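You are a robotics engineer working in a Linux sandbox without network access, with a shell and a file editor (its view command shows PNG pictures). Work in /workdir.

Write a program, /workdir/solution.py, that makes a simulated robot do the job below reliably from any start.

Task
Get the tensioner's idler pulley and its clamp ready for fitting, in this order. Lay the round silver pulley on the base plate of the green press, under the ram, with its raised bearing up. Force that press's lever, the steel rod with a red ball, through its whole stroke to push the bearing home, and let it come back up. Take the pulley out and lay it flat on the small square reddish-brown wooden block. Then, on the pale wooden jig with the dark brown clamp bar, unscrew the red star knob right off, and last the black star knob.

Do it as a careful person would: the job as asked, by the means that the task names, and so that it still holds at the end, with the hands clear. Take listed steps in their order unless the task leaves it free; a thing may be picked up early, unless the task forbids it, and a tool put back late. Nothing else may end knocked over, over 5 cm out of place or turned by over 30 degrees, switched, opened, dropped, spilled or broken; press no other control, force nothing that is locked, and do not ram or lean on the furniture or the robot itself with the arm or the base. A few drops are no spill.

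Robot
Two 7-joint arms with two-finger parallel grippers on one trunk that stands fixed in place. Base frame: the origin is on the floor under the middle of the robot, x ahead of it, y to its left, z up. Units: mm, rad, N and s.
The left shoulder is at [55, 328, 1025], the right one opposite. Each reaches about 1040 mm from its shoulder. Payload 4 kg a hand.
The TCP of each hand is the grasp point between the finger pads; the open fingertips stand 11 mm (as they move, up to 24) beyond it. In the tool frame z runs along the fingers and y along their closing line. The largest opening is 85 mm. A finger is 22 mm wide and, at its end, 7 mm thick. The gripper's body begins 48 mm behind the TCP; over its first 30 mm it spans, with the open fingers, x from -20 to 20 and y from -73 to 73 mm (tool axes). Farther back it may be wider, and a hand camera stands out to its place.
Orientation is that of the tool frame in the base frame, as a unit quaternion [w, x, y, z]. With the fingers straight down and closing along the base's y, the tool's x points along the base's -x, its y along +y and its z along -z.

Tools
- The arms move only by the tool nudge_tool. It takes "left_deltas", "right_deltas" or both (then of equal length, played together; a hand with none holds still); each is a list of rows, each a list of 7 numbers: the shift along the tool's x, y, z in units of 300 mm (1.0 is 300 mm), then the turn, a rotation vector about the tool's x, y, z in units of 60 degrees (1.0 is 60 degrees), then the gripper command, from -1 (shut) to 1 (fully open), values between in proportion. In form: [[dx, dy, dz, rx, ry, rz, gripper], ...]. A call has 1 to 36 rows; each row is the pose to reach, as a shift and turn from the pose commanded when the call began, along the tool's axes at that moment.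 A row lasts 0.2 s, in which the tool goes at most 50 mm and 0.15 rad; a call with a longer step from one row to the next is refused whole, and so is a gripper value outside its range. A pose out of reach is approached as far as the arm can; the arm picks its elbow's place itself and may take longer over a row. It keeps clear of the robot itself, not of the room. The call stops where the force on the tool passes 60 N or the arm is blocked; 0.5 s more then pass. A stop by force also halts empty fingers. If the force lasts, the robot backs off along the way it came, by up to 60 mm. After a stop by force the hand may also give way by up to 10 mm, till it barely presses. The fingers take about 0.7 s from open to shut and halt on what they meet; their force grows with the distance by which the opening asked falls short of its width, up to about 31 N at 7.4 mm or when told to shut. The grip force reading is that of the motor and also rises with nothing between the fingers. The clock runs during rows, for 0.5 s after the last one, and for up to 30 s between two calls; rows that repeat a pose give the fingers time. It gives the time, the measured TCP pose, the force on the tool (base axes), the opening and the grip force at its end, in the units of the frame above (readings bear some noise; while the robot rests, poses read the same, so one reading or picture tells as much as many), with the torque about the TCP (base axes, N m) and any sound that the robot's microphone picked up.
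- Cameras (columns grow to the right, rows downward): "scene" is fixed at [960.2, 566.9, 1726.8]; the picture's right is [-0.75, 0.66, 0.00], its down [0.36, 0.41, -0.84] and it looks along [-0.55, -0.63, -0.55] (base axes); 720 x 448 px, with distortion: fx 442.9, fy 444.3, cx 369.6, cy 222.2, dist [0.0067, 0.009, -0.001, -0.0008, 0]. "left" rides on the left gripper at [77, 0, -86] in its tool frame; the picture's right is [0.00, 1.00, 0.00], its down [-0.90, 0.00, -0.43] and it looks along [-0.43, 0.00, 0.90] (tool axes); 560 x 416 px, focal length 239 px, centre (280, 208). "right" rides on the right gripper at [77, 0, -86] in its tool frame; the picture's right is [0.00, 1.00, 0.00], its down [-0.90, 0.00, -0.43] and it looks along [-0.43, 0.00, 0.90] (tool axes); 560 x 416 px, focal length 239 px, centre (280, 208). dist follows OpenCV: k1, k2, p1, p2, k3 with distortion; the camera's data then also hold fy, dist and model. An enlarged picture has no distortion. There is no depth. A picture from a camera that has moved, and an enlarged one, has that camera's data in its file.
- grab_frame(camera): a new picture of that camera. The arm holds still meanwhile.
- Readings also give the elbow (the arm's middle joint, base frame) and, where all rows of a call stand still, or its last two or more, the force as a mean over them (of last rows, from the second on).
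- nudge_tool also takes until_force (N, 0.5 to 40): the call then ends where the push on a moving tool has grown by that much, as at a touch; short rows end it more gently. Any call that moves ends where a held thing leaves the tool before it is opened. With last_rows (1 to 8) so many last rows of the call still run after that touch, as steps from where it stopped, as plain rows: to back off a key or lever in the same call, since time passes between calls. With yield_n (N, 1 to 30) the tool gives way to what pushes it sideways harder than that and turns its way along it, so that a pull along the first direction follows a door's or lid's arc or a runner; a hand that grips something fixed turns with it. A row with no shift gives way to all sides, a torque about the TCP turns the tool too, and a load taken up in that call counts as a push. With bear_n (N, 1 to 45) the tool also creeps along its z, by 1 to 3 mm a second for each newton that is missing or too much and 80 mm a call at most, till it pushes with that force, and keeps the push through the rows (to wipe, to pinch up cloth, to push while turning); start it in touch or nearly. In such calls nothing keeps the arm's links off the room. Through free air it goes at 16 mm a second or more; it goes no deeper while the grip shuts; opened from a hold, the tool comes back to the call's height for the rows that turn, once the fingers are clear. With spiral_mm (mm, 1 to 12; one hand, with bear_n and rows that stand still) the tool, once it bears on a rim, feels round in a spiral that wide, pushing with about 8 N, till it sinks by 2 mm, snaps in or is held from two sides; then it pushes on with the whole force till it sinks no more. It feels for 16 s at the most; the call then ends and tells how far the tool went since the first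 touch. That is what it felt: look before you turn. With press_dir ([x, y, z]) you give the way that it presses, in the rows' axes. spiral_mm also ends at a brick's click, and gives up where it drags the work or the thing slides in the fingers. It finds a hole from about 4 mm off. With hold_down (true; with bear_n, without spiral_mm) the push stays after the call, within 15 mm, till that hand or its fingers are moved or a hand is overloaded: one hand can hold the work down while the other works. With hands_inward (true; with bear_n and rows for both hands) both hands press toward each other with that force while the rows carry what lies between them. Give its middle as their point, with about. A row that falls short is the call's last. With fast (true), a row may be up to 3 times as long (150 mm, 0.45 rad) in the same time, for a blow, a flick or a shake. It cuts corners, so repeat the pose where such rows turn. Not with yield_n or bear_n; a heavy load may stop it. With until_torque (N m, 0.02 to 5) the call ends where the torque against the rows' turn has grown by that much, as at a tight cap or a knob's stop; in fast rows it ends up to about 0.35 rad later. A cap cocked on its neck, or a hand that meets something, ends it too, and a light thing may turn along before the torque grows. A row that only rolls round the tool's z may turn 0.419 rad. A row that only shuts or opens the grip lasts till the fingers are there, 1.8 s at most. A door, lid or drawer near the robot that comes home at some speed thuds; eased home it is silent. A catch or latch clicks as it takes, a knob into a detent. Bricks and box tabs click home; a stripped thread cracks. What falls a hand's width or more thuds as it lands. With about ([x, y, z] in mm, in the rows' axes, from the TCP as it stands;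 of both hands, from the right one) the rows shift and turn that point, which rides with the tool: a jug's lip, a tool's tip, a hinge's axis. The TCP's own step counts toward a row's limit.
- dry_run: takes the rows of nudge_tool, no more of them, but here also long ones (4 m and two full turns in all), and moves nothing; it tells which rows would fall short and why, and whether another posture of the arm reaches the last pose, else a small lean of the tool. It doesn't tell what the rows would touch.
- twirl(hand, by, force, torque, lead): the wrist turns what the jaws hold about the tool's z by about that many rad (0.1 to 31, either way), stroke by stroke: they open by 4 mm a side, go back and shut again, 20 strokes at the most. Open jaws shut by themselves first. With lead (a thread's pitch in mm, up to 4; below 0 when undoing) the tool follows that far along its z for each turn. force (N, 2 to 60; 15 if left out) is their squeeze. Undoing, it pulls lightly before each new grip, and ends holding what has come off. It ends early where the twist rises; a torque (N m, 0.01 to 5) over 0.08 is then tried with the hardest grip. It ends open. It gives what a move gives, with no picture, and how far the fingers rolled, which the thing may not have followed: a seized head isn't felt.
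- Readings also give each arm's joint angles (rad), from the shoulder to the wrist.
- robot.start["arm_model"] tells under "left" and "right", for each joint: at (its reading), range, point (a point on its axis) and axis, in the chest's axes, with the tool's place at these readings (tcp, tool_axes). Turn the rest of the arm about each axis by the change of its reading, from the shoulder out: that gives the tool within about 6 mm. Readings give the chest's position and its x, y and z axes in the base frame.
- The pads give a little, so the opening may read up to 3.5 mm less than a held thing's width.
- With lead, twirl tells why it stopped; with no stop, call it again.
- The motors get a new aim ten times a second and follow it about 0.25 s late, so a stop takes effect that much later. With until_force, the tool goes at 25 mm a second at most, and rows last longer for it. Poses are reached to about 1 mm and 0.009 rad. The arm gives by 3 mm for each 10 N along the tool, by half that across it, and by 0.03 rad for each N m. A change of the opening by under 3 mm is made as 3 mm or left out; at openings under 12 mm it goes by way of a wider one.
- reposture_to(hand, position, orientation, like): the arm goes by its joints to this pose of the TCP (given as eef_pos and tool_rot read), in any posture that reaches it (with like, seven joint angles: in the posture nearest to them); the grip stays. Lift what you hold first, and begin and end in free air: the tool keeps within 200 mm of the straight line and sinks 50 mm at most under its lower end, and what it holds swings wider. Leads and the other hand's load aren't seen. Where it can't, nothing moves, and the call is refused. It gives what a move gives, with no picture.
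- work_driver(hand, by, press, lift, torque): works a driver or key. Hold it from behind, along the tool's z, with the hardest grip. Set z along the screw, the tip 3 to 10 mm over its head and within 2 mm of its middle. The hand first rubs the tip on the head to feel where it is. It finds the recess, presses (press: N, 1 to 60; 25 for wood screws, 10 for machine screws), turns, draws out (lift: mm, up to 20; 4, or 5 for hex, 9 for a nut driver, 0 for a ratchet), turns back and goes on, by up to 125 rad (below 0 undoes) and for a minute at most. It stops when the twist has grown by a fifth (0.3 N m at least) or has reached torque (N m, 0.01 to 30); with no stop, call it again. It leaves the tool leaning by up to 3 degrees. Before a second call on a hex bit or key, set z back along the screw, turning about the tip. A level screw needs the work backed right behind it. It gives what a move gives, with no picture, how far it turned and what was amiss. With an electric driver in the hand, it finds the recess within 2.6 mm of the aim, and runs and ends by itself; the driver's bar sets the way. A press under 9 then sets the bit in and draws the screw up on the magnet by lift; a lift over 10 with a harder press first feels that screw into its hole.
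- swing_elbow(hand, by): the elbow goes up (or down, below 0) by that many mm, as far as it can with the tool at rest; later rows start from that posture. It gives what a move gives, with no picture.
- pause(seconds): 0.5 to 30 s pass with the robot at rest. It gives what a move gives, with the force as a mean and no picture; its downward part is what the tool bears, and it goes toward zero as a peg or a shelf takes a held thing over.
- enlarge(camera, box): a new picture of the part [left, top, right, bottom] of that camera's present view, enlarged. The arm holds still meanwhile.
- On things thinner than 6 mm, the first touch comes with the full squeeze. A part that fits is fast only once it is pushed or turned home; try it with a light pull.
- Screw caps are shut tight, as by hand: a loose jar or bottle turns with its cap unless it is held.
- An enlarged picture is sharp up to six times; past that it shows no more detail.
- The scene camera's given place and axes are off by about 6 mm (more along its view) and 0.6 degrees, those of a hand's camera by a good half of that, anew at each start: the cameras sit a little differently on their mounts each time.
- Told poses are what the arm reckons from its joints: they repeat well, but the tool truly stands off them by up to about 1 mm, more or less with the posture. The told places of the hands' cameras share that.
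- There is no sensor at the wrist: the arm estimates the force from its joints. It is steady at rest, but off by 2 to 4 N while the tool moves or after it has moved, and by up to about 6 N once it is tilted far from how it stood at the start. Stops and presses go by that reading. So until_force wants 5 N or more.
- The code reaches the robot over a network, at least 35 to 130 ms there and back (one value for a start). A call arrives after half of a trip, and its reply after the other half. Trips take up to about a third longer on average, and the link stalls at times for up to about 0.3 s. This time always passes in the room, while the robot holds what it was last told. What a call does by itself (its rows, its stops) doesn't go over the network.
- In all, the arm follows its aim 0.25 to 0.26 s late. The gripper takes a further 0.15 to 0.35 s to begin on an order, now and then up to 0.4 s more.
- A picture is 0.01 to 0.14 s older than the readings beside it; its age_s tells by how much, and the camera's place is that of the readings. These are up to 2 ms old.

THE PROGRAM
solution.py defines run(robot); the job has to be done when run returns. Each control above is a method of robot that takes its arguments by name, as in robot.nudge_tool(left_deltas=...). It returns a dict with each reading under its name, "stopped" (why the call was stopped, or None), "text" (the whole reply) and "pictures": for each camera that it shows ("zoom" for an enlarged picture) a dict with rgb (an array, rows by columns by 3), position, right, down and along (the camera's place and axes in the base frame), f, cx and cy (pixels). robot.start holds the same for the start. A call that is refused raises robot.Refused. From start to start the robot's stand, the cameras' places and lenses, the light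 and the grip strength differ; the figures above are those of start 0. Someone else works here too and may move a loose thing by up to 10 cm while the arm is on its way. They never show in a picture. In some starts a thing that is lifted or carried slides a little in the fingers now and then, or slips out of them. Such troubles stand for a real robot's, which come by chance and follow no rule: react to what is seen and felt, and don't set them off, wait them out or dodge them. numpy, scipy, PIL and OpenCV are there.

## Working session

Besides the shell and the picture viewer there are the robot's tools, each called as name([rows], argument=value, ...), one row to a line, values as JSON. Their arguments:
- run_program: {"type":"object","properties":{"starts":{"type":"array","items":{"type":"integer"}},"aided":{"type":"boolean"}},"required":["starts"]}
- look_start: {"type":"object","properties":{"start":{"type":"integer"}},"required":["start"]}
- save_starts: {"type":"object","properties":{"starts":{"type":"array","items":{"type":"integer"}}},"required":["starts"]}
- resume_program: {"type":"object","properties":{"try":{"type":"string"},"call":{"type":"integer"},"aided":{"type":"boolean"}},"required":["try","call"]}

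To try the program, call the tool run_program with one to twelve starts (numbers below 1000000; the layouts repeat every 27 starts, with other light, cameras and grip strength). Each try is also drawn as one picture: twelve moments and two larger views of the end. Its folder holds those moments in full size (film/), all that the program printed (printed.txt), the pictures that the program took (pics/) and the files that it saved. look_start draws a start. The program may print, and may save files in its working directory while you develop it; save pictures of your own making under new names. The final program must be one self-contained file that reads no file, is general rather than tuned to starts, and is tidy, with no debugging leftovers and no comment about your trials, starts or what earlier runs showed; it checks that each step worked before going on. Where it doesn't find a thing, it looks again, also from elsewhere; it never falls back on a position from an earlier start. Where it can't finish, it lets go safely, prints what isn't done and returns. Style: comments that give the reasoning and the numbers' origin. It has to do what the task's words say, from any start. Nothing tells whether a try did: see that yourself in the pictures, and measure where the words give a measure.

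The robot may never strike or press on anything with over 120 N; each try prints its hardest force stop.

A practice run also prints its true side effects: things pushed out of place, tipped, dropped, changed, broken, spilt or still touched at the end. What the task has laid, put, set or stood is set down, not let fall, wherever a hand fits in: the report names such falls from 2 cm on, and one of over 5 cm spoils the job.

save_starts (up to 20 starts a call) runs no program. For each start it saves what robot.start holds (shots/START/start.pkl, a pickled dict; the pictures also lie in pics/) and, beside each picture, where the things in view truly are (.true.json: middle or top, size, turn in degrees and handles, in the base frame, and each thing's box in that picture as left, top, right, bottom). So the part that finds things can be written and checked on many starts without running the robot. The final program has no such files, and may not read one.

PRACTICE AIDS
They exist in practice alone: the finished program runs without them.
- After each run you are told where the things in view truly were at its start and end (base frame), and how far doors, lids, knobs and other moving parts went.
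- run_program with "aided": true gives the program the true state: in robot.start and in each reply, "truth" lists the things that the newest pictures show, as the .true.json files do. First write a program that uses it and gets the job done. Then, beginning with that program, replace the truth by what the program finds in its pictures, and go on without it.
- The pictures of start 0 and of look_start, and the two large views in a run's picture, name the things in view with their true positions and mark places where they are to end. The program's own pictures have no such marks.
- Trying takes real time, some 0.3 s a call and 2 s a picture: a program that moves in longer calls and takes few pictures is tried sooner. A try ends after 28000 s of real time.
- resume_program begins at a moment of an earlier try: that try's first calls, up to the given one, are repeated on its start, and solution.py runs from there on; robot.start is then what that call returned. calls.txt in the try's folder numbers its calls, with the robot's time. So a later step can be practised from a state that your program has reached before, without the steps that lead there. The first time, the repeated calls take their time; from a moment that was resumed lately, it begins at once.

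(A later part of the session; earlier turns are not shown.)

View /workdir/pics/m0.png

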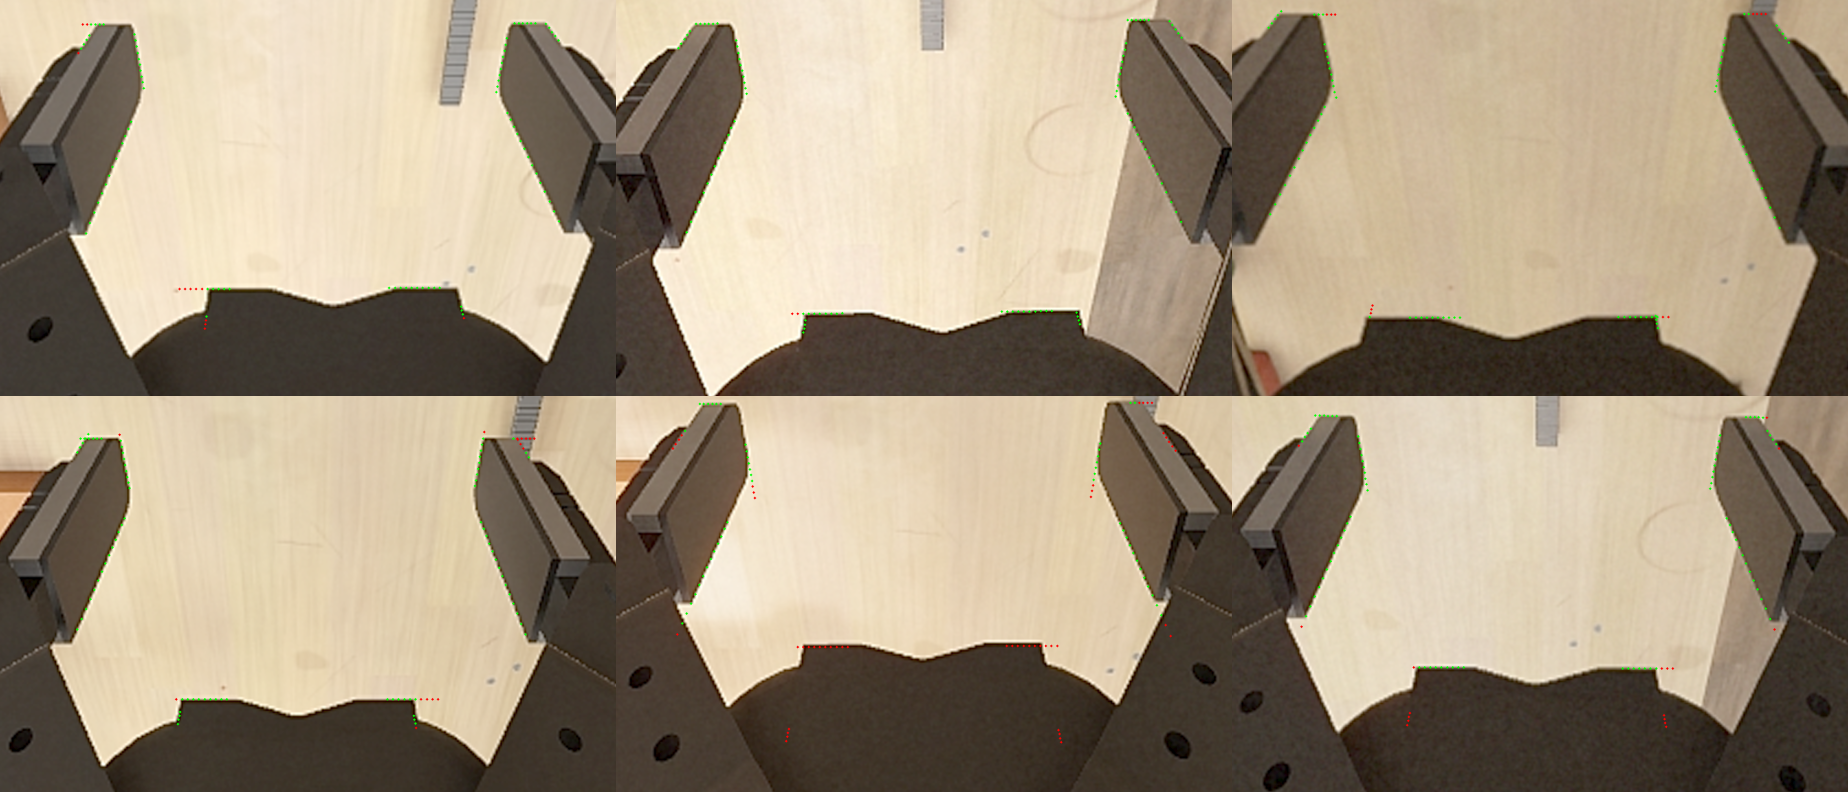

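```bash
cd /workdir && ls && ls src dev runs | head -100 && cat src/a_core.py
```

```text
dev
log.txt
pics
runs
shots
solution.py
src
start0
tab.py
tab.txt
tab2.py
dev:
b_truth.py
base.py
cam.py
colstat.py
data.py
e1.py
e2.py
e3.py
e4.py
e5.py
e6.py
e7.py
e8.py
fing.npz
fing2.py
fingers.py
kin0.py
kin1.py
kin2.py
mont.py
t_kin.py
vm.py

runs:
003_start0
004_start0
005_start0
006_start0
007_start0
008_start0
009_start0
010_start0
011_start0
012_start1
012_start2
012_start24
012_start5
013_start1
013_start2
013_start24
013_start3
013_start5
013_start7

src:
a_core.py
b_view.py
c_job.py
"""Press the idler pulley's bearing home, lay the pulley on its block, and take the jig's star knobs off.

Units are mm, N and, unless a name says otherwise, degrees. Places are in the robot's base frame.
"""
from collections import namedtuple
from itertools import product

import cv2
import numpy as np
from scipy.spatial.transform import Rotation

UP = np.array([0.0, 0.0, 1.0])
BENCH = 900.0


class Trouble(Exception):
    """A step did not go as planned."""


class Dropped(Trouble):
    """What the hand carried has slipped out of it."""


# ---------------------------------------------------------------- geometry

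def turn(vector):
    return cv2.Rodrigues(np.asarray(vector, float))[0]


def turn_of(matrix):
    return Rotation.from_matrix(matrix).as_rotvec()


def heading(azimuth):
    a = np.radians(azimuth)
    return np.array([np.cos(a), np.sin(a), 0.0])


def azimuth_of(vector):
    return float(np.degrees(np.arctan2(vector[1], vector[0])))


def slant(azimuth, dip):
    """Tool axes for fingers that point along an azimuth and dip below level, with the camera on top."""
    ahead, d = heading(azimuth), np.radians(dip)
    z = ahead * np.cos(d) - UP * np.sin(d)
    x = ahead * np.sin(d) + UP * np.cos(d)
    return np.column_stack([x, np.cross(z, x), z])


def apart(a, b):
    """Distance seen from above."""
    return float(np.hypot(a[0] - b[0], a[1] - b[1]))


def trace(way, spacing=4.0):
    """Poses close together along straight legs through the poses of a way; a radian counts as 250 mm."""
    places, axes = [way[0][0][None]], [way[0][1][None]]
    for (p0, r0), (p1, r1) in zip(way, way[1:]):
        w = turn_of(r0.T @ r1)
        count = int(max(np.linalg.norm(p1 - p0), 250 * np.linalg.norm(w)) / spacing) + 1
        share = np.arange(1, count + 1)[:, None] / count
        places.append(p0 + (p1 - p0) * share)
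        axes.append(r0 @ Rotation.from_rotvec(w * share).as_matrix())
    return np.concatenate(places), np.concatenate(axes)


# ---------------------------------------------------------------- the things on the bench

# A part is an upright prism with rounded corners, in its thing's own frame.
Part = namedtuple("Part", "x y z corner colour")


def disc(radius, z, colour=None, x=0.0):
    return Part((x - radius, x + radius), (-radius, radius), z, radius, colour)


PULLEY_RADIUS, PULLEY_THICK, BEARING_RISE = 40.0, 22.0, 10.0
PLATE_TOP, BLOCK_TOP, JIG_TOP, BAR_TOP, STUD_TOP, KNOB_TOP = 40.0, 25.0, 18.0, 28.0, 40.0, 54.0
KNOB_RADIUS, KNOB_TALL, KNOB_AT = 18.0, 26.0, {"red": -45.0, "black": 45.0}
PIVOT, LEVER_LENGTH, LEVER_REST, BALL_RADIUS = np.array([-50.0, -35.0, 185.0]), 239.0, -17.5, 17.0

PRESS = [Part((-60, 60), (-150, 65), (0, PLATE_TOP), 8, "green"),
         Part((-28, 28), (-140, -82), (PLATE_TOP, 240), 6, "green"),
         Part((-30, 30), (-140, 28), (136, 240), 6, "green"),
         Part((-12, 12), (-12, 12), (100, 330), 0, None),
         Part((-65, -30), (-52, -18), (168, 202), 0, None)]
LEVER = [Part((-56, -44), (-75, -30), (200, 310), 5, None), Part((-67, -33), (-124, -65), (310, 430), 15, None)]
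VISE = [disc(77, (0, 15), "blue"),
        Part((-40, 40), (-40, 85), (15, 90), 0, "blue"),
        Part((-52, 52), (-35, 20), (90, 132), 0, "blue"),
        Part((-52, 52), (-150, -105), (40, 132), 0, "blue"),
        Part((-70, 70), (-190, -35), (30, 70), 0, None)]
PULLEY = [disc(PULLEY_RADIUS, (0, PULLEY_THICK), "steel"), disc(14, (PULLEY_THICK, PULLEY_THICK + BEARING_RISE))]
BLOCK = [Part((-35, 35), (-35, 35), (0, BLOCK_TOP), 0, "cherry")]
JIG = [Part((-80, 80), (-40, 40), (0, JIG_TOP), 0, None), Part((-60, 60), (-15, 15), (JIG_TOP, BAR_TOP), 0, "brown")]


def knob_parts(colour, x=0.0, foot=0.0):
    return [disc(10, (foot, foot + 12), colour, x), disc(KNOB_RADIUS, (foot + 12, foot + KNOB_TALL), colour, x)]


def jig_parts(knobs):
    """The jig with these knobs still on it, and bare studs for the others."""
    parts = list(JIG)
    for colour, x in KNOB_AT.items():
        parts += knob_parts(colour, x, BAR_TOP) if colour in knobs else [disc(4, (BAR_TOP, STUD_TOP), None, x)]
    return parts


class Thing:
    """Parts at a place: origin is the middle of the foot, yaw the turn about the vertical."""

    def __init__(self, parts, origin, yaw=0.0):
        self.parts, self.origin, self.yaw = parts, np.array(origin, float), float(yaw)
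        self.axes = turn(np.radians(yaw) * UP)

    def at(self, x, y, z):
        return self.origin + self.axes @ [x, y, z]

    def distance(self, points):
        """Signed distance from each point to the nearest part."""
        local = (points - self.origin) @ self.axes
        nearest = np.inf
        for part in self.parts:
            low, high = np.transpose([part.x, part.y, part.z])
            out = np.abs(local - (low + high) / 2) - (high - low) / 2
            a, b, up = out[..., 0] + part.corner, out[..., 1] + part.corner, out[..., 2]
            side = np.hypot(np.maximum(a, 0), np.maximum(b, 0)) + np.minimum(np.maximum(a, b), 0) - part.corner
            nearest = np.minimum(nearest, np.hypot(np.maximum(side, 0), np.maximum(up, 0))
                                 + np.minimum(np.maximum(side, up), 0))
        return nearest


def lever_pose(press, angle):
    """The ball's place with the lever pulled by an angle, and tool axes that hold it from the side and roll along."""
    swing = press.axes @ turn([-np.radians(angle + LEVER_REST), 0, 0])
    return press.at(*PIVOT) + swing @ (LEVER_LENGTH * UP), swing @ slant(0, 0)


def lever_angle(press, place):
    local = (place - press.at(*PIVOT)) @ press.axes
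    return float(np.degrees(np.arctan2(local[1], local[2]))) - LEVER_REST


# ---------------------------------------------------------------- the arms

OPEN, SHUT = 85.0, 0.0


def fingertip(opening):
    """How far the tips stand beyond the TCP: 11 mm open, 24 mm shut, on the arc of their linkage."""
    return 24 - 13 * (opening / OPEN) ** 2


def hand_spheres(opening):
    """The hand and wrist as spheres (x, y, z, radius) in the tool frame."""
    tip, pad, shut = fingertip(opening), opening / 2, 1 - opening / OPEN
    joint = np.array([pad + 23, tip - 50])
    knuckle = np.array([62 - 7 * shut, -87 + 24 * shut])
    finger = [(8, pad + 3.5, tip - 3.5, 3.5), (0, pad + 3.5, tip - 3.5, 3.5), (7.5, pad + 3.5, tip - 13, 3.5),
              (7, pad + 5, tip - 23, 4), (6, pad + 10, tip - 36, 7), (5, *joint, 9),
              (5, *(joint + knuckle) / 2, 9), (5, *knuckle, 9), (12, pad / 2 + 10, -52, 8), (0, 20, -72, 22)]
    spheres = {(sx * x, sy * y, z, r) for x, y, z, r in finger for sx in (-1, 1) for sy in (-1, 1)}
    spheres |= {(0, 0, -115, 40)} | {(0, 0, z, 47) for z in range(-160, -341, -30)}
    camera = {(77, 0, -86, 20), (55, 0, -115, 16), (55, 25, -170, 28), (55, -25, -170, 28)}
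    connector = {(-47, y, z, 19) for y in (-5, 5) for z in (-106, -125)}
    return np.array(sorted(spheres | camera | connector), float)


def clearance(things, places, axes, spheres):
    """For each tool pose, the least room between the spheres and the bench or any of the things."""
    points = np.einsum("kij,nj->kni", np.reshape(axes, (-1, 3, 3)), spheres[:, :3]) + np.reshape(places, (-1, 1, 3))
    room = points[..., 2] - BENCH
    for thing in things:
        room = np.minimum(room, thing.distance(points))
    return (room - spheres[:, 3]).min(axis=1)


class Joints:
    """One arm's kinematics, from the model that the robot gives at its start."""

    def __init__(self, model, chest, side):
        self.side, self.home = side, np.array(model["at"])
        self.low, self.high = np.transpose(model["range"])
        self.points, self.tcp = np.array(model["point"]) + chest, np.array(model["tcp"]) + chest
        self.axes = np.array(model["axis"]) / np.linalg.norm(model["axis"], axis=1, keepdims=True)
        self.tool = Rotation.from_matrix(np.transpose(model["tool_axes"])).as_matrix()

    def forward(self, angles):
        rotation, shift, points, axes = np.eye(3), np.zeros(3), [], []
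        for point, axis, change in zip(self.points, self.axes, angles - self.home):
            points.append(rotation @ point + shift)
            axes.append(rotation @ axis)
            step = turn(axis * change)
            shift, rotation = shift + rotation @ (point - step @ point), rotation @ step
        return rotation @ self.tcp + shift, rotation @ self.tool, np.array(points), np.array(axes)

    def solve(self, place, tool, angles):
        """Damped least squares from the given angles; None if it doesn't get there."""
        for _ in range(40):
            p, r, points, axes = self.forward(angles)
            error = np.r_[(place - p) / 300, cv2.Rodrigues(tool @ r.T)[0].ravel()]
            if np.linalg.norm(error) < 1e-3:
                return angles
            jacobian = np.vstack([np.cross(axes, p - points).T / 300, axes.T])
            step = jacobian.T @ np.linalg.solve(jacobian @ jacobian.T + 1e-3 * np.eye(6), error)
            angles = np.clip(angles + step * min(1, 0.4 / np.abs(step).max()), self.low, self.high)
        return None

    def spare(self, angles):
        """How far, in rad, the most hard-pressed joint is from its limit."""
        return float(np.minimum(angles - self.low, self.high - angles).min())

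    def posture(self, place, tool):
        """Joint angles for a pose with the elbow up and no joint at its limit, or None."""
        wrist = place - 310 * tool[:, 2] - self.points[1]
        best = None
        for elbow, bend, roll in product((0.0, -0.6), (0.8, -0.6), (0.8, -0.8)):
            seed = np.array([-self.side * np.arctan2(wrist[1], wrist[0]), 0.6, elbow, 1.5, 0.0, bend, roll])
            angles = self.solve(place, tool, seed)
            if angles is not None and self.spare(angles) > (0.1 if best is None else self.spare(best)):
                best = angles
            if best is not None and self.spare(best) > 0.25:
                break
        return best


class Arm:
    """One arm. Every reply holds the readings of both, so they share the latest one through the job."""

    def __init__(self, job, name, side):
        self.job, self.name, self.side = job, name, side
        start = job.robot.start
        self.joints = Joints(start["arm_model"][name], np.array(start["chest position"]), side)
        self.order = OPEN
        self.load = None

    def read(self, key):
        return np.array(self.job.reading[f"{self.name}_{key}"], float)

    @property
    def place(self):
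        return self.read("eef_pos")

    @property
    def axes(self):
        w, x, y, z = self.read("tool_rot")
        return Rotation.from_quat([x, y, z, w]).as_matrix()

    @property
    def gap(self):
        return float(self.read("finger_gap"))

    def spheres(self):
        hand = hand_spheres(np.clip(self.gap, SHUT, OPEN))
        return hand if self.load is None else np.vstack([hand, self.load])

    def call(self, control, **arguments):
        self.job.reading = getattr(self.job.robot, control)(**arguments)
        LOG(self, control, arguments)
        stopped = self.job.reading["stopped"]
        if self.load is not None and self.order == SHUT and (self.gap < 10 or "left the tool" in (stopped or "")):
            self.load = None
            raise Dropped(f"something slipped out of the {self.name} hand")
        return stopped

    def play(self, poses, base=None, **options):
        """One row for each pose. Rows count from the commanded pose: base, or in free air the measured one."""
        for first in range(0, len(poses), 36):
            p0, r0 = base or (self.place, self.axes)
            rows = [[*((p - p0) @ r0 / 300), *(turn_of(r0.T @ r) / (np.pi / 3)), 2 * self.order / OPEN - 1]
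                    for p, r in poses[first:first + 36]]
            stopped = self.call("nudge_tool", **{f"{self.name}_deltas": np.array(rows).tolist()}, **options)
            if stopped:
                return stopped
            base = poses[first:first + 36][-1]
        return None

    def grip(self, opening):
        self.order = opening
        self.play([(self.place, self.axes)])

    def miss(self, place, axes):
        return max(np.linalg.norm(self.place - place), 150 * np.linalg.norm(turn_of(self.axes.T @ axes)))

    def feel(self, place, force, step=4.0):
        """Go straight to a place, slowly; True if a touch ended the move."""
        places, axes = trace([(self.place, self.axes), (place, self.axes)], step)
        return bool(self.play(list(zip(places[1:], axes[1:])), until_force=force))

    def follow(self, way, things):
        """Go through the poses of a way, the slower the nearer the things are."""
        places, axes = trace([(self.place, self.axes), *way], 2.0)
        room = clearance(things, places, axes, self.spheres())
        poses, k = [], 0
        while k < len(places) - 1:
            k = min(k + int(np.clip(4 + room[k:k + 20].min() / 4, 4, 16)), len(places) - 1)
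            poses.append((places[k], axes[k]))
        stopped = self.play(poses)
        for _ in range(2):
            if not stopped and 3 < self.miss(*way[-1]) < 40:
                stopped = self.play(way[-1:] * 2)
        if stopped or self.miss(*way[-1]) > 5:
            raise Trouble(f"the {self.name} arm did not get where it was sent ({stopped or 'out of reach'})")

    def route(self, place, axes, things):
        """The cheapest way to a pose that keeps off the things: straight, or round by one or two corners."""
        start, goal, spheres = (self.place, self.axes), (place, axes), self.spheres()
        ends = [clearance(things, *pose, spheres)[0] for pose in (start, goal)]
        margin = 15 if self.load is None else 6

        def clear(way):
            places, turns = trace([start, *way], 10.0)
            needed = np.minimum(ends[0] + np.linalg.norm(places - start[0], axis=1) / 8,
                                ends[1] + np.linalg.norm(places - place, axis=1) / 8)
            return np.all(clearance(things, places, turns, spheres) > np.minimum(needed - 2, margin))

        def cost(way):
            corners = np.array([start[0], *(p for p, _ in way)])
            height = corners[:, 2].max() - max(start[0][2], place[2])
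            return np.linalg.norm(np.diff(corners, axis=0), axis=1).sum() + (0 if self.load is None else 8 * height)

        def escapes(p, r):
            back = -heading(azimuth_of(r[:, 2] + r[:, 0] * 0.1))
            return [(p + back * b + UP * h, r) for b in (0, 40, 90, 160) for h in (0, 20, 40, 90, 180)]

        ways = [[a, b, goal] for a in escapes(*start) for b in escapes(*goal)]
        for way in sorted(ways, key=cost):
            if clear(way):
                return way
        raise Trouble(f"the {self.name} hand has no free way")

    def go(self, place, axes, without=()):
        things = self.job.obstacles(without)
        self.follow(self.route(place, axes, things), things)

    def reposture(self, place, axes):
        """By the joints to an elbow-up posture; only between poses high above the work."""
        like = self.joints.posture(place, axes)
        if like is None:
            raise Trouble(f"the {self.name} arm cannot reach that far")
        x, y, z, w = Rotation.from_matrix(axes).as_quat().tolist()
        stopped = self.call("reposture_to", hand=self.name, position=place.tolist(), orientation=[w, x, y, z],
                            like=like.tolist())
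        if stopped:
            raise Trouble(f"the {self.name} arm was stopped ({stopped})")
```

```bash
cd /workdir && cat src/b_view.py && cat src/c_job.py
```

```text
# ---------------------------------------------------------------- pictures

WOOD = np.array([200.0, 172.0, 136.0], np.float32)


def chroma(rgb):
    """Red less green and green less blue, in per cent of the pixel's sum, and its brightness."""
    r, g, b = np.moveaxis(rgb, -1, 0)
    total = r + g + b + 15
    return 100 * (r - g) / total, 100 * (g - b) / total, total / 3


def ramp(value, no, yes):
    return np.clip((value - no) / (yes - no), 0, 1)


def corners(part):
    """Points whose convex hull is the part."""
    (x0, x1), (y0, y1), r = part.x, part.y, part.corner
    angles = np.radians(np.arange(7.5, 360, 15)) if r else np.radians([45, 135, 225, 315])
    c, s = np.cos(angles), np.sin(angles)
    middle = np.column_stack([np.where(c > 0, x1 - r, x0 + r), np.where(s > 0, y1 - r, y0 + r)])
    rounded = r if r < min(x1 - x0, y1 - y0) / 4 else 0
    rings = []
    for a in np.radians([0, 45, 90] if rounded else [0]):
        inset, drop = rounded * (1 - np.cos(a)), rounded * (1 - np.sin(a))
        for z in (part.z[0] + drop, part.z[1] - drop):
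            rings.append(np.column_stack([middle + (r - inset) * np.column_stack([c, s]), np.full(len(c), z)]))
    return np.concatenate(rings)


class View:
    """A picture, with its colours set right by the bench's wood and a mask of what hides the bench."""

    def __init__(self, picture, shift=0.0):
        self.eye = np.array(picture["position"], float) + shift
        self.axes = np.column_stack([picture["right"], picture["down"], picture["along"]])
        self.focal = np.array([picture["f"], picture.get("fy") or picture["f"]], float)
        self.centre = np.array([picture["cx"], picture["cy"]], float) - 0.5
        rgb = cv2.GaussianBlur(picture["rgb"].astype(np.float32), (0, 0), 0.7)
        red, yellow, light = chroma(rgb)
        wood = (red > 1.5) & (red < 11) & (yellow > 3) & (yellow < 15) & (light > 90) & (rgb[..., 0] < 250)
        if wood.mean() > 0.03:
            wood &= light >= np.median(light[wood])
            rgb = rgb * (WOOD / np.median(rgb[wood], axis=0))
        self.rgb = rgb.astype(np.float32)
        self.free = np.ones(rgb.shape[:2], np.float32)

    def project(self, points):
        local = (points - self.eye) @ self.axes
        return self.centre + self.focal * local[..., :2] / np.maximum(local[..., 2:], 5.0)

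    def depth(self, points):
        return (points - self.eye) @ self.axes[:, 2]

    def hit(self, pixel, height):
        """Where the ray through a pixel meets a level plane."""
        ray = self.axes @ np.r_[(pixel - self.centre) / self.focal, 1.0]
        return self.eye + ray * (height - self.eye[2]) / min(ray[2], -1e-3)

    def sample(self, image, points):
        """The image's values at points in the room; zero outside the picture."""
        uv = self.project(points).astype(np.float32)
        flat = uv.reshape(-1, uv.shape[-2], 2)
        values = np.concatenate([cv2.remap(image, flat[k:k + 30000], None, cv2.INTER_LINEAR)
                                 for k in range(0, len(flat), 30000)])
        return values.reshape(uv.shape[:-1] + image.shape[2:])

    def fill(self, image, points, value, origin=(0, 0), zoom=1):
        """Paint the outline of a convex body."""
        uv = np.clip((self.project(points) - origin + 0.5) * zoom - 0.5, -20000, 20000)
        cv2.fillConvexPoly(image, cv2.convexHull(np.round(uv * 16).astype(np.int32)), value, shift=4)

    def hide_spheres(self, centres, radii):
        for centre, radius, depth in zip(self.project(centres), radii, self.depth(centres)):
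            if depth > radius + 10:
                cv2.circle(self.free, tuple(centre.astype(int).tolist()), int(self.focal[0] * radius / depth) + 1, 0, -1)


# ---------------------------------------------------------------- the job

def pulley_grasp(foot, azimuth, dip):
    """The pose that takes a pulley by its rim, the pads' lowest corners 2 mm over what it lies on."""
    d = np.radians(dip)
    return foot + UP * (2 + fingertip(2 * PULLEY_RADIUS) * np.sin(d) + 11 * np.cos(d)), slant(azimuth, dip)


def carried(parts, foot, place, axes):
    """A round thing that stands at foot, as spheres in the frame of the tool that holds it."""
    spheres = []
    for part in parts:
        radius = min(part.corner, (part.z[1] - part.z[0]) / 2)
        for azimuth in range(0, 360, 30):
            centre = foot + heading(azimuth) * (part.corner - radius) + UP * np.mean(part.z)
            spheres.append([*((centre - place) @ axes), radius])
    return np.array(spheres)


def around(value, reach, step):
    """value, then values ever farther to both sides of it."""
    return [value + k * step for k in sorted(range(-reach // step, reach // step + 1), key=abs)]


class Job:
    def __init__(self, robot):
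        self.robot, self.reading = robot, robot.start
        self.left, self.right = Arm(self, "left", 1), Arm(self, "right", -1)
        self.eyes = Eyes(robot)
        self.things = {}
        self.knobs_on = ["red", "black"]

    def obstacles(self, without=()):
        return [thing for name, thing in self.things.items() if name not in without]

    @property
    def press(self):
        return self.things["press"]

    @property
    def inward(self):
        """The azimuth that leads in under the ram from the press's open side."""
        return self.press.yaw - 90

    def park(self, arm):
        """High on the arm's own side, out of the other's way, with the camera on the work."""
        arm.go(np.array([480.0, 430.0 * arm.side, BENCH + 260]), slant(-60 * arm.side, 60))

    # ---- looking

    def survey(self):
        views = [self.eyes.view(name, self.robot.start["pictures"][name]) for name in ("scene", "left", "right")]
        press = self.eyes.press(views[:1], None)
        if press is None:
            raise Trouble("the green press is not to be seen")
        self.things["press"] = press
        self.left.reposture(press.at(-210, 360, 220), slant(self.inward, 45))
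        view = self.eyes.look(self.left)
        self.things["press"] = self.eyes.press([view], press)
        self.things["lever"] = Thing(LEVER, self.press.origin, self.press.yaw)
        self.things["vise"] = self.eyes.vise([view, views[0], views[2]], None)
        for name in ("pulley", "block", "jig"):
            self.things[name] = self.eyes.find(name, view, None, self)
        self.left.go(self.press.at(0, 170, 110), slant(self.inward + 10, 30))
        self.things["press"] = self.eyes.press([self.eyes.look(self.left)], self.press)

    def see(self, arm, name):
        """Look for a loose thing from where the hand is, and note its place if it is there."""
        thing = self.eyes.find(name, self.eyes.look(arm), self.things.get(name), self)
        if thing is not None:
            self.things[name] = thing
        return thing

    def seek(self, arm, name):
        thing = self.see(arm, name)
        if thing is None:
            raise Trouble(f"the {name} is not to be seen")
        return thing

    # ---- the pulley

    def rim_pose(self, foot, dip, without):
        """A pose for the left hand round a pulley at foot, with room to come and go, or None."""
        things, best = self.obstacles(without), None
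        for azimuth in around(self.inward + 10, 90, 10):
            place, axes = pulley_grasp(foot, azimuth, dip)
            places, turns = trace([(place, axes), *self.rim_exit(place, axes)], 10.0)
            spheres = hand_spheres(OPEN)
            body = spheres[spheres[:, 2] < -15]
            room = min(clearance(things, places, turns, body).min(),
                       clearance(things, places + 10 * UP, turns, spheres).min(),
                       clearance(things, places, turns, spheres).min() + 6)
            if room > 4:
                angles = [self.left.joints.posture(p, axes) for p in places[[0, -1]]]
                if all(q is not None for q in angles):
                    score = min(room, 8) + 20 * min(0.5, *map(self.left.joints.spare, angles))
                    if best is None or score > best[0] + 1:
                        best = score, place, axes
                    if score > 17:
                        break
        return best and best[1:]

    @staticmethod
    def rim_exit(place, axes):
        """From a grasp, back till the fingers are past the rim's widest part, then up to where it is seen well."""
        back = -heading(azimuth_of(axes[:, 2] + axes[:, 0] * 0.1))
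        return [(place + back * 25 + UP * 6, axes), (place + back * 70 + UP * 22, axes)]

    def plan_hop(self, pulley, goals):
        """The first of the goals that the pulley can be taken to in one grasp: (grasp, goal, release)."""
        for goal in goals:
            for dip in (20, 30, 40, 55, 70, 85):
                grasp = self.rim_pose(pulley.origin, dip, ["pulley"])
                release = grasp and self.rim_pose(goal, dip, ["pulley"])
                if release:
                    return grasp, goal, release
        raise Trouble("the hand has no room round the pulley")

    def take_pulley(self, goals):
        """Grip the pulley and lift it; the goal and release pose that this grip allows."""
        arm = self.left
        for _ in range(5):
            pulley = self.things["pulley"]
            grasp, goal, release = self.plan_hop(pulley, goals())
            close, hover = self.rim_exit(*grasp)
            if np.linalg.norm(arm.place - grasp[0]) > 20:
                arm.go(*hover)
                seen = self.seek(arm, "pulley")
                if np.linalg.norm(seen.origin - pulley.origin) > 12:
                    continue
                shift = seen.origin - pulley.origin
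                grasp, pulley = (grasp[0] + shift, grasp[1]), seen
                arm.follow([(close[0] + shift, grasp[1])], self.obstacles())
                if arm.feel(grasp[0], 10):
                    arm.follow([hover], [])
                    self.seek(arm, "pulley")
                    continue
            else:
                arm.follow([grasp], self.obstacles())
            seen = self.see(arm, "pulley")
            if seen is not None and np.linalg.norm(seen.origin - pulley.origin) < 6:
                arm.grip(SHUT)
                if 70 < arm.gap < 83:
                    arm.load = carried(PULLEY, seen.origin, arm.place, arm.axes)
                    del self.things["pulley"]
                    return seen, goal, release
                arm.grip(OPEN)
            arm.follow([close, hover], self.obstacles())
            self.seek(arm, "pulley")
        raise Trouble("the pulley could not be gripped")

    def set_down(self, arm, place):
        """Lower what the hand holds till it touches, at a place or a little under it; False if nothing is there."""
        last = np.inf
        for _ in range(4):
            if not arm.feel(place - 8 * UP, 6, 3.0):
                return False
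            if arm.place[2] < place[2] + 2 or arm.place[2] > last - 1:
                return True
            last = arm.place[2]
        return True

    def hop(self, goals, target=None):
        """Move the pulley once, and look where it lies afterwards."""
        arm = self.left
        try:
            self.carry(goals, target)
        except Dropped:
            arm.grip(OPEN)
            arm.follow([(arm.place + 15 * UP, arm.axes)], [])
            arm.follow(self.rim_exit(arm.place, arm.axes)[1:], self.obstacles())
        self.seek(arm, "pulley")

    def carry(self, goals, target):
        arm = self.left
        pulley, goal, (place, axes) = self.take_pulley(goals)
        dip = np.degrees(np.arcsin(-axes[2, 2]))
        arm.follow([(arm.place + 10 * UP, arm.axes)], [])
        for _ in range(4):
            if target is None:
                break
            back = -heading(azimuth_of(axes[:, 2]))
            arm.go(place + 120 * back + 22 * UP, axes)
            moved = self.seek(arm, target).at(0, 0, BLOCK_TOP) - goal
            goal = goal + moved
            if np.linalg.norm(moved) < 15:
                place = place + moved
                break
            place, axes = self.rim_pose(goal, dip, [])
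        arm.go(place + 10 * UP, axes)
        if target:
            self.see(arm, target)
        self.eyes.find("pulley", self.eyes.look(arm), Thing(PULLEY, goal + 10 * UP), self)
        if not self.set_down(arm, place):
            raise Trouble("nothing under the pulley")
        arm.grip(OPEN)
        arm.load = None
        self.things["pulley"] = Thing(PULLEY, goal)
        arm.follow(self.rim_exit(arm.place, axes), self.obstacles())

    def lay_under_ram(self):
        anvil, front = self.press.at(0, 0, PLATE_TOP), self.press.at(0, 44, PLATE_TOP)
        for _ in range(8):
            if np.linalg.norm(self.things["pulley"].origin - anvil) < 3:
                return
            self.hop(lambda: [anvil, front])
        raise Trouble("the pulley does not come to lie under the ram")

    def lay_on_block(self):
        def top():
            return self.things["block"].at(0, 0, BLOCK_TOP)

        for _ in range(6):
            self.hop(lambda: [top()], "block")
            self.see(self.left, "block")
            if np.linalg.norm(self.things["pulley"].origin - top()) < 8:
                return
        raise Trouble("the pulley does not come to lie on the block")

    # ---- the lever

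    def swing(self, start, end, step):
        angles = np.linspace(start, end, int(np.ceil(abs(end - start) / step)) + 1)[1:]
        poses = [lever_pose(self.press, angle) for angle in (*angles, end)]
        return self.right.play(poses, lever_pose(self.press, start))

    def work_lever(self):
        arm = self.right
        self.park(self.left)
        ball, axes = lever_pose(self.press, 0)
        arm.reposture(np.array([480.0, -430.0, BENCH + 260]), slant(30, 45))
        arm.go(ball - 80 * axes[:, 2], axes)
        self.eyes.lever(self.eyes.look(arm), self.press)
        arm.follow([(ball, axes)], self.obstacles())
        arm.grip(SHUT)
        if abs(arm.gap - 2 * BALL_RADIUS) > 5:
            raise Trouble("the lever's ball is not in the hand")
        self.see(self.left, "pulley")
        sent = 75.0
        stopped = self.swing(0, sent, 3)
        reached = lever_angle(self.press, arm.place)
        while not stopped and sent < 120:
            step = 7 if sent < 105 else 2
            stopped = self.swing(sent, sent + step, 1.5)
            sent += step
            before, reached = reached, lever_angle(self.press, arm.place)
            if reached - before < 0.3 * step and sent - reached > 5:
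                break
        print("lever", sent, reached)
        self.swing(reached if stopped else sent, 1, 3)
        arm.grip(OPEN)
        arm.follow([(ball - 70 * axes[:, 2], axes)], [self.things["lever"]])
        self.eyes.lever(self.eyes.look(arm), self.press)

    # ---- the knobs

    def hold_pose(self, arm, jig, end):
        """Shut fingertips on a corner of the jig's base at one end: (contact pose, None if there is no room)."""
        spheres, things, best = hand_spheres(SHUT), self.obstacles(), None
        knob = jig.at(-end * 45, 0, 0)
        turner = Thing([disc(65, (60, 110)), disc(100, (110, 450))], knob)
        outward = jig.yaw + (180 if end > 0 else 0)
        for corner, azimuth, dip in product((-1, 1), around(outward, 70, 10), (35, 45)):
            axes = slant(azimuth, dip)
            place = jig.at(70 * end, 27 * corner, JIG_TOP) - axes @ [-11, 0, fingertip(SHUT)]
            room = clearance([*things, turner], [place + UP * h for h in (25, 50)], [axes] * 2, spheres).min()
            room = min(room, clearance([*things, turner], place, axes, spheres[spheres[:, 2] < -20])[0])
            if room > 8 and (best is None or min(room, 20) + 28 > best[0]):
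                angles = arm.joints.posture(place, axes)
                if angles is not None:
                    score = min(room, 20) + 40 * min(arm.joints.spare(angles), 0.7)
                    if best is None or score > best[0]:
                        best = score, place, axes
        if best is None:
            raise Trouble("no room to hold the jig")
        return best[1:]

    def hold_jig(self, arm, end):
        for _ in range(4):
            jig = self.things["jig"]
            place, axes = self.hold_pose(arm, jig, end)
            arm.order = SHUT
            arm.go(place + 50 * UP, axes)
            seen = self.seek(arm, "jig")
            shift = seen.at(70 * end, 0, 0) - jig.at(70 * end, 0, 0)
            if np.linalg.norm(shift) > 12 or abs((seen.yaw - jig.yaw + 180) % 360 - 180) > 10:
                continue
            place = place + shift
            arm.follow([(place + 12 * UP, axes)], self.obstacles())
            if self.set_down(arm, place) and abs(arm.place[2] - place[2]) < 6:
                arm.play([(arm.place, arm.axes)] * 6, bear_n=20, hold_down=True, press_dir=(-UP @ axes).tolist())
                return
            arm.follow([(place + 50 * UP, axes)], [])
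        raise Trouble("the jig could not be held")

    def unscrew(self, colour):
        jig = self.things["jig"]
        end = -np.sign(KNOB_AT[colour])
        knob = jig.at(KNOB_AT[colour], 0, KNOB_TOP)
        turner, holder = (self.left, self.right) if knob[1] > jig.origin[1] else (self.right, self.left)
        outward = azimuth_of(knob - turner.joints.points[1])
        waiting = np.array([450.0, knob[1] + 260 * turner.side, BENCH + 240])
        turner.reposture(waiting, slant(outward, 75))
        self.hold_jig(holder, end)
        axes = slant(outward, 90)
        turner.order = 56.0
        for _ in range(3):
            turner.go(knob + 45 * UP, axes)
            seen = self.seek(turner, "jig").at(KNOB_AT[colour], 0, KNOB_TOP)
            knob, moved = seen, apart(seen, knob)
            if moved < 10:
                break
        turner.follow([(knob + 26 * UP, axes)], self.obstacles())
        if turner.feel(knob + UP, 10):
            raise Trouble("fingers met the knob")
        self.see(turner, "jig")
        for _ in range(16):
            stopped = turner.call("twirl", hand=turner.name, by=-5.0, force=40, lead=-1.25)
            if stopped and "come off" in stopped:
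                break
            self.see(turner, "jig")
            turner.play([(knob + 2 * UP, slant(azimuth_of(turner.axes[:, 0]), 90))] * 2)
        else:
            raise Trouble(f"the {colour} knob does not come off")
        turner.order = SHUT
        self.knobs_on.remove(colour)
        jig = self.things["jig"] = Thing(jig_parts(self.knobs_on), self.things["jig"].origin, self.things["jig"].yaw)
        self.see(turner, "jig")
        turner.follow([(turner.place + 12 * UP, turner.axes)], [])
        holder.follow([(holder.place + 40 * UP, holder.axes)], [])
        self.park(holder)
        self.eyes.find("knob", self.eyes.look(turner), None, self)
        spot = jig.at(KNOB_AT[colour], -80, 0)
        axes = turner.axes
        turner.follow([(np.array([spot[0], spot[1], turner.place[2]]), axes), (spot + 45 * UP, axes)], self.obstacles())
        self.set_down(turner, spot + 22 * UP)
        turner.grip(56.0)
        self.things[colour] = Thing(knob_parts(colour), spot)
        turner.follow([(turner.place + 70 * UP, axes)], self.obstacles())
        self.eyes.find("knob", self.eyes.look(turner), None, self)


def run(robot):
    job = Job(robot)
    try:
        job.survey()
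        job.lay_under_ram()
        job.work_lever()
        job.lay_on_block()
        job.unscrew("red")
        job.unscrew("black")
        job.park(job.left)
    except (Trouble, robot.Refused) as trouble:
        print("not done:", trouble)
    job.eyes.look(job.left)
```

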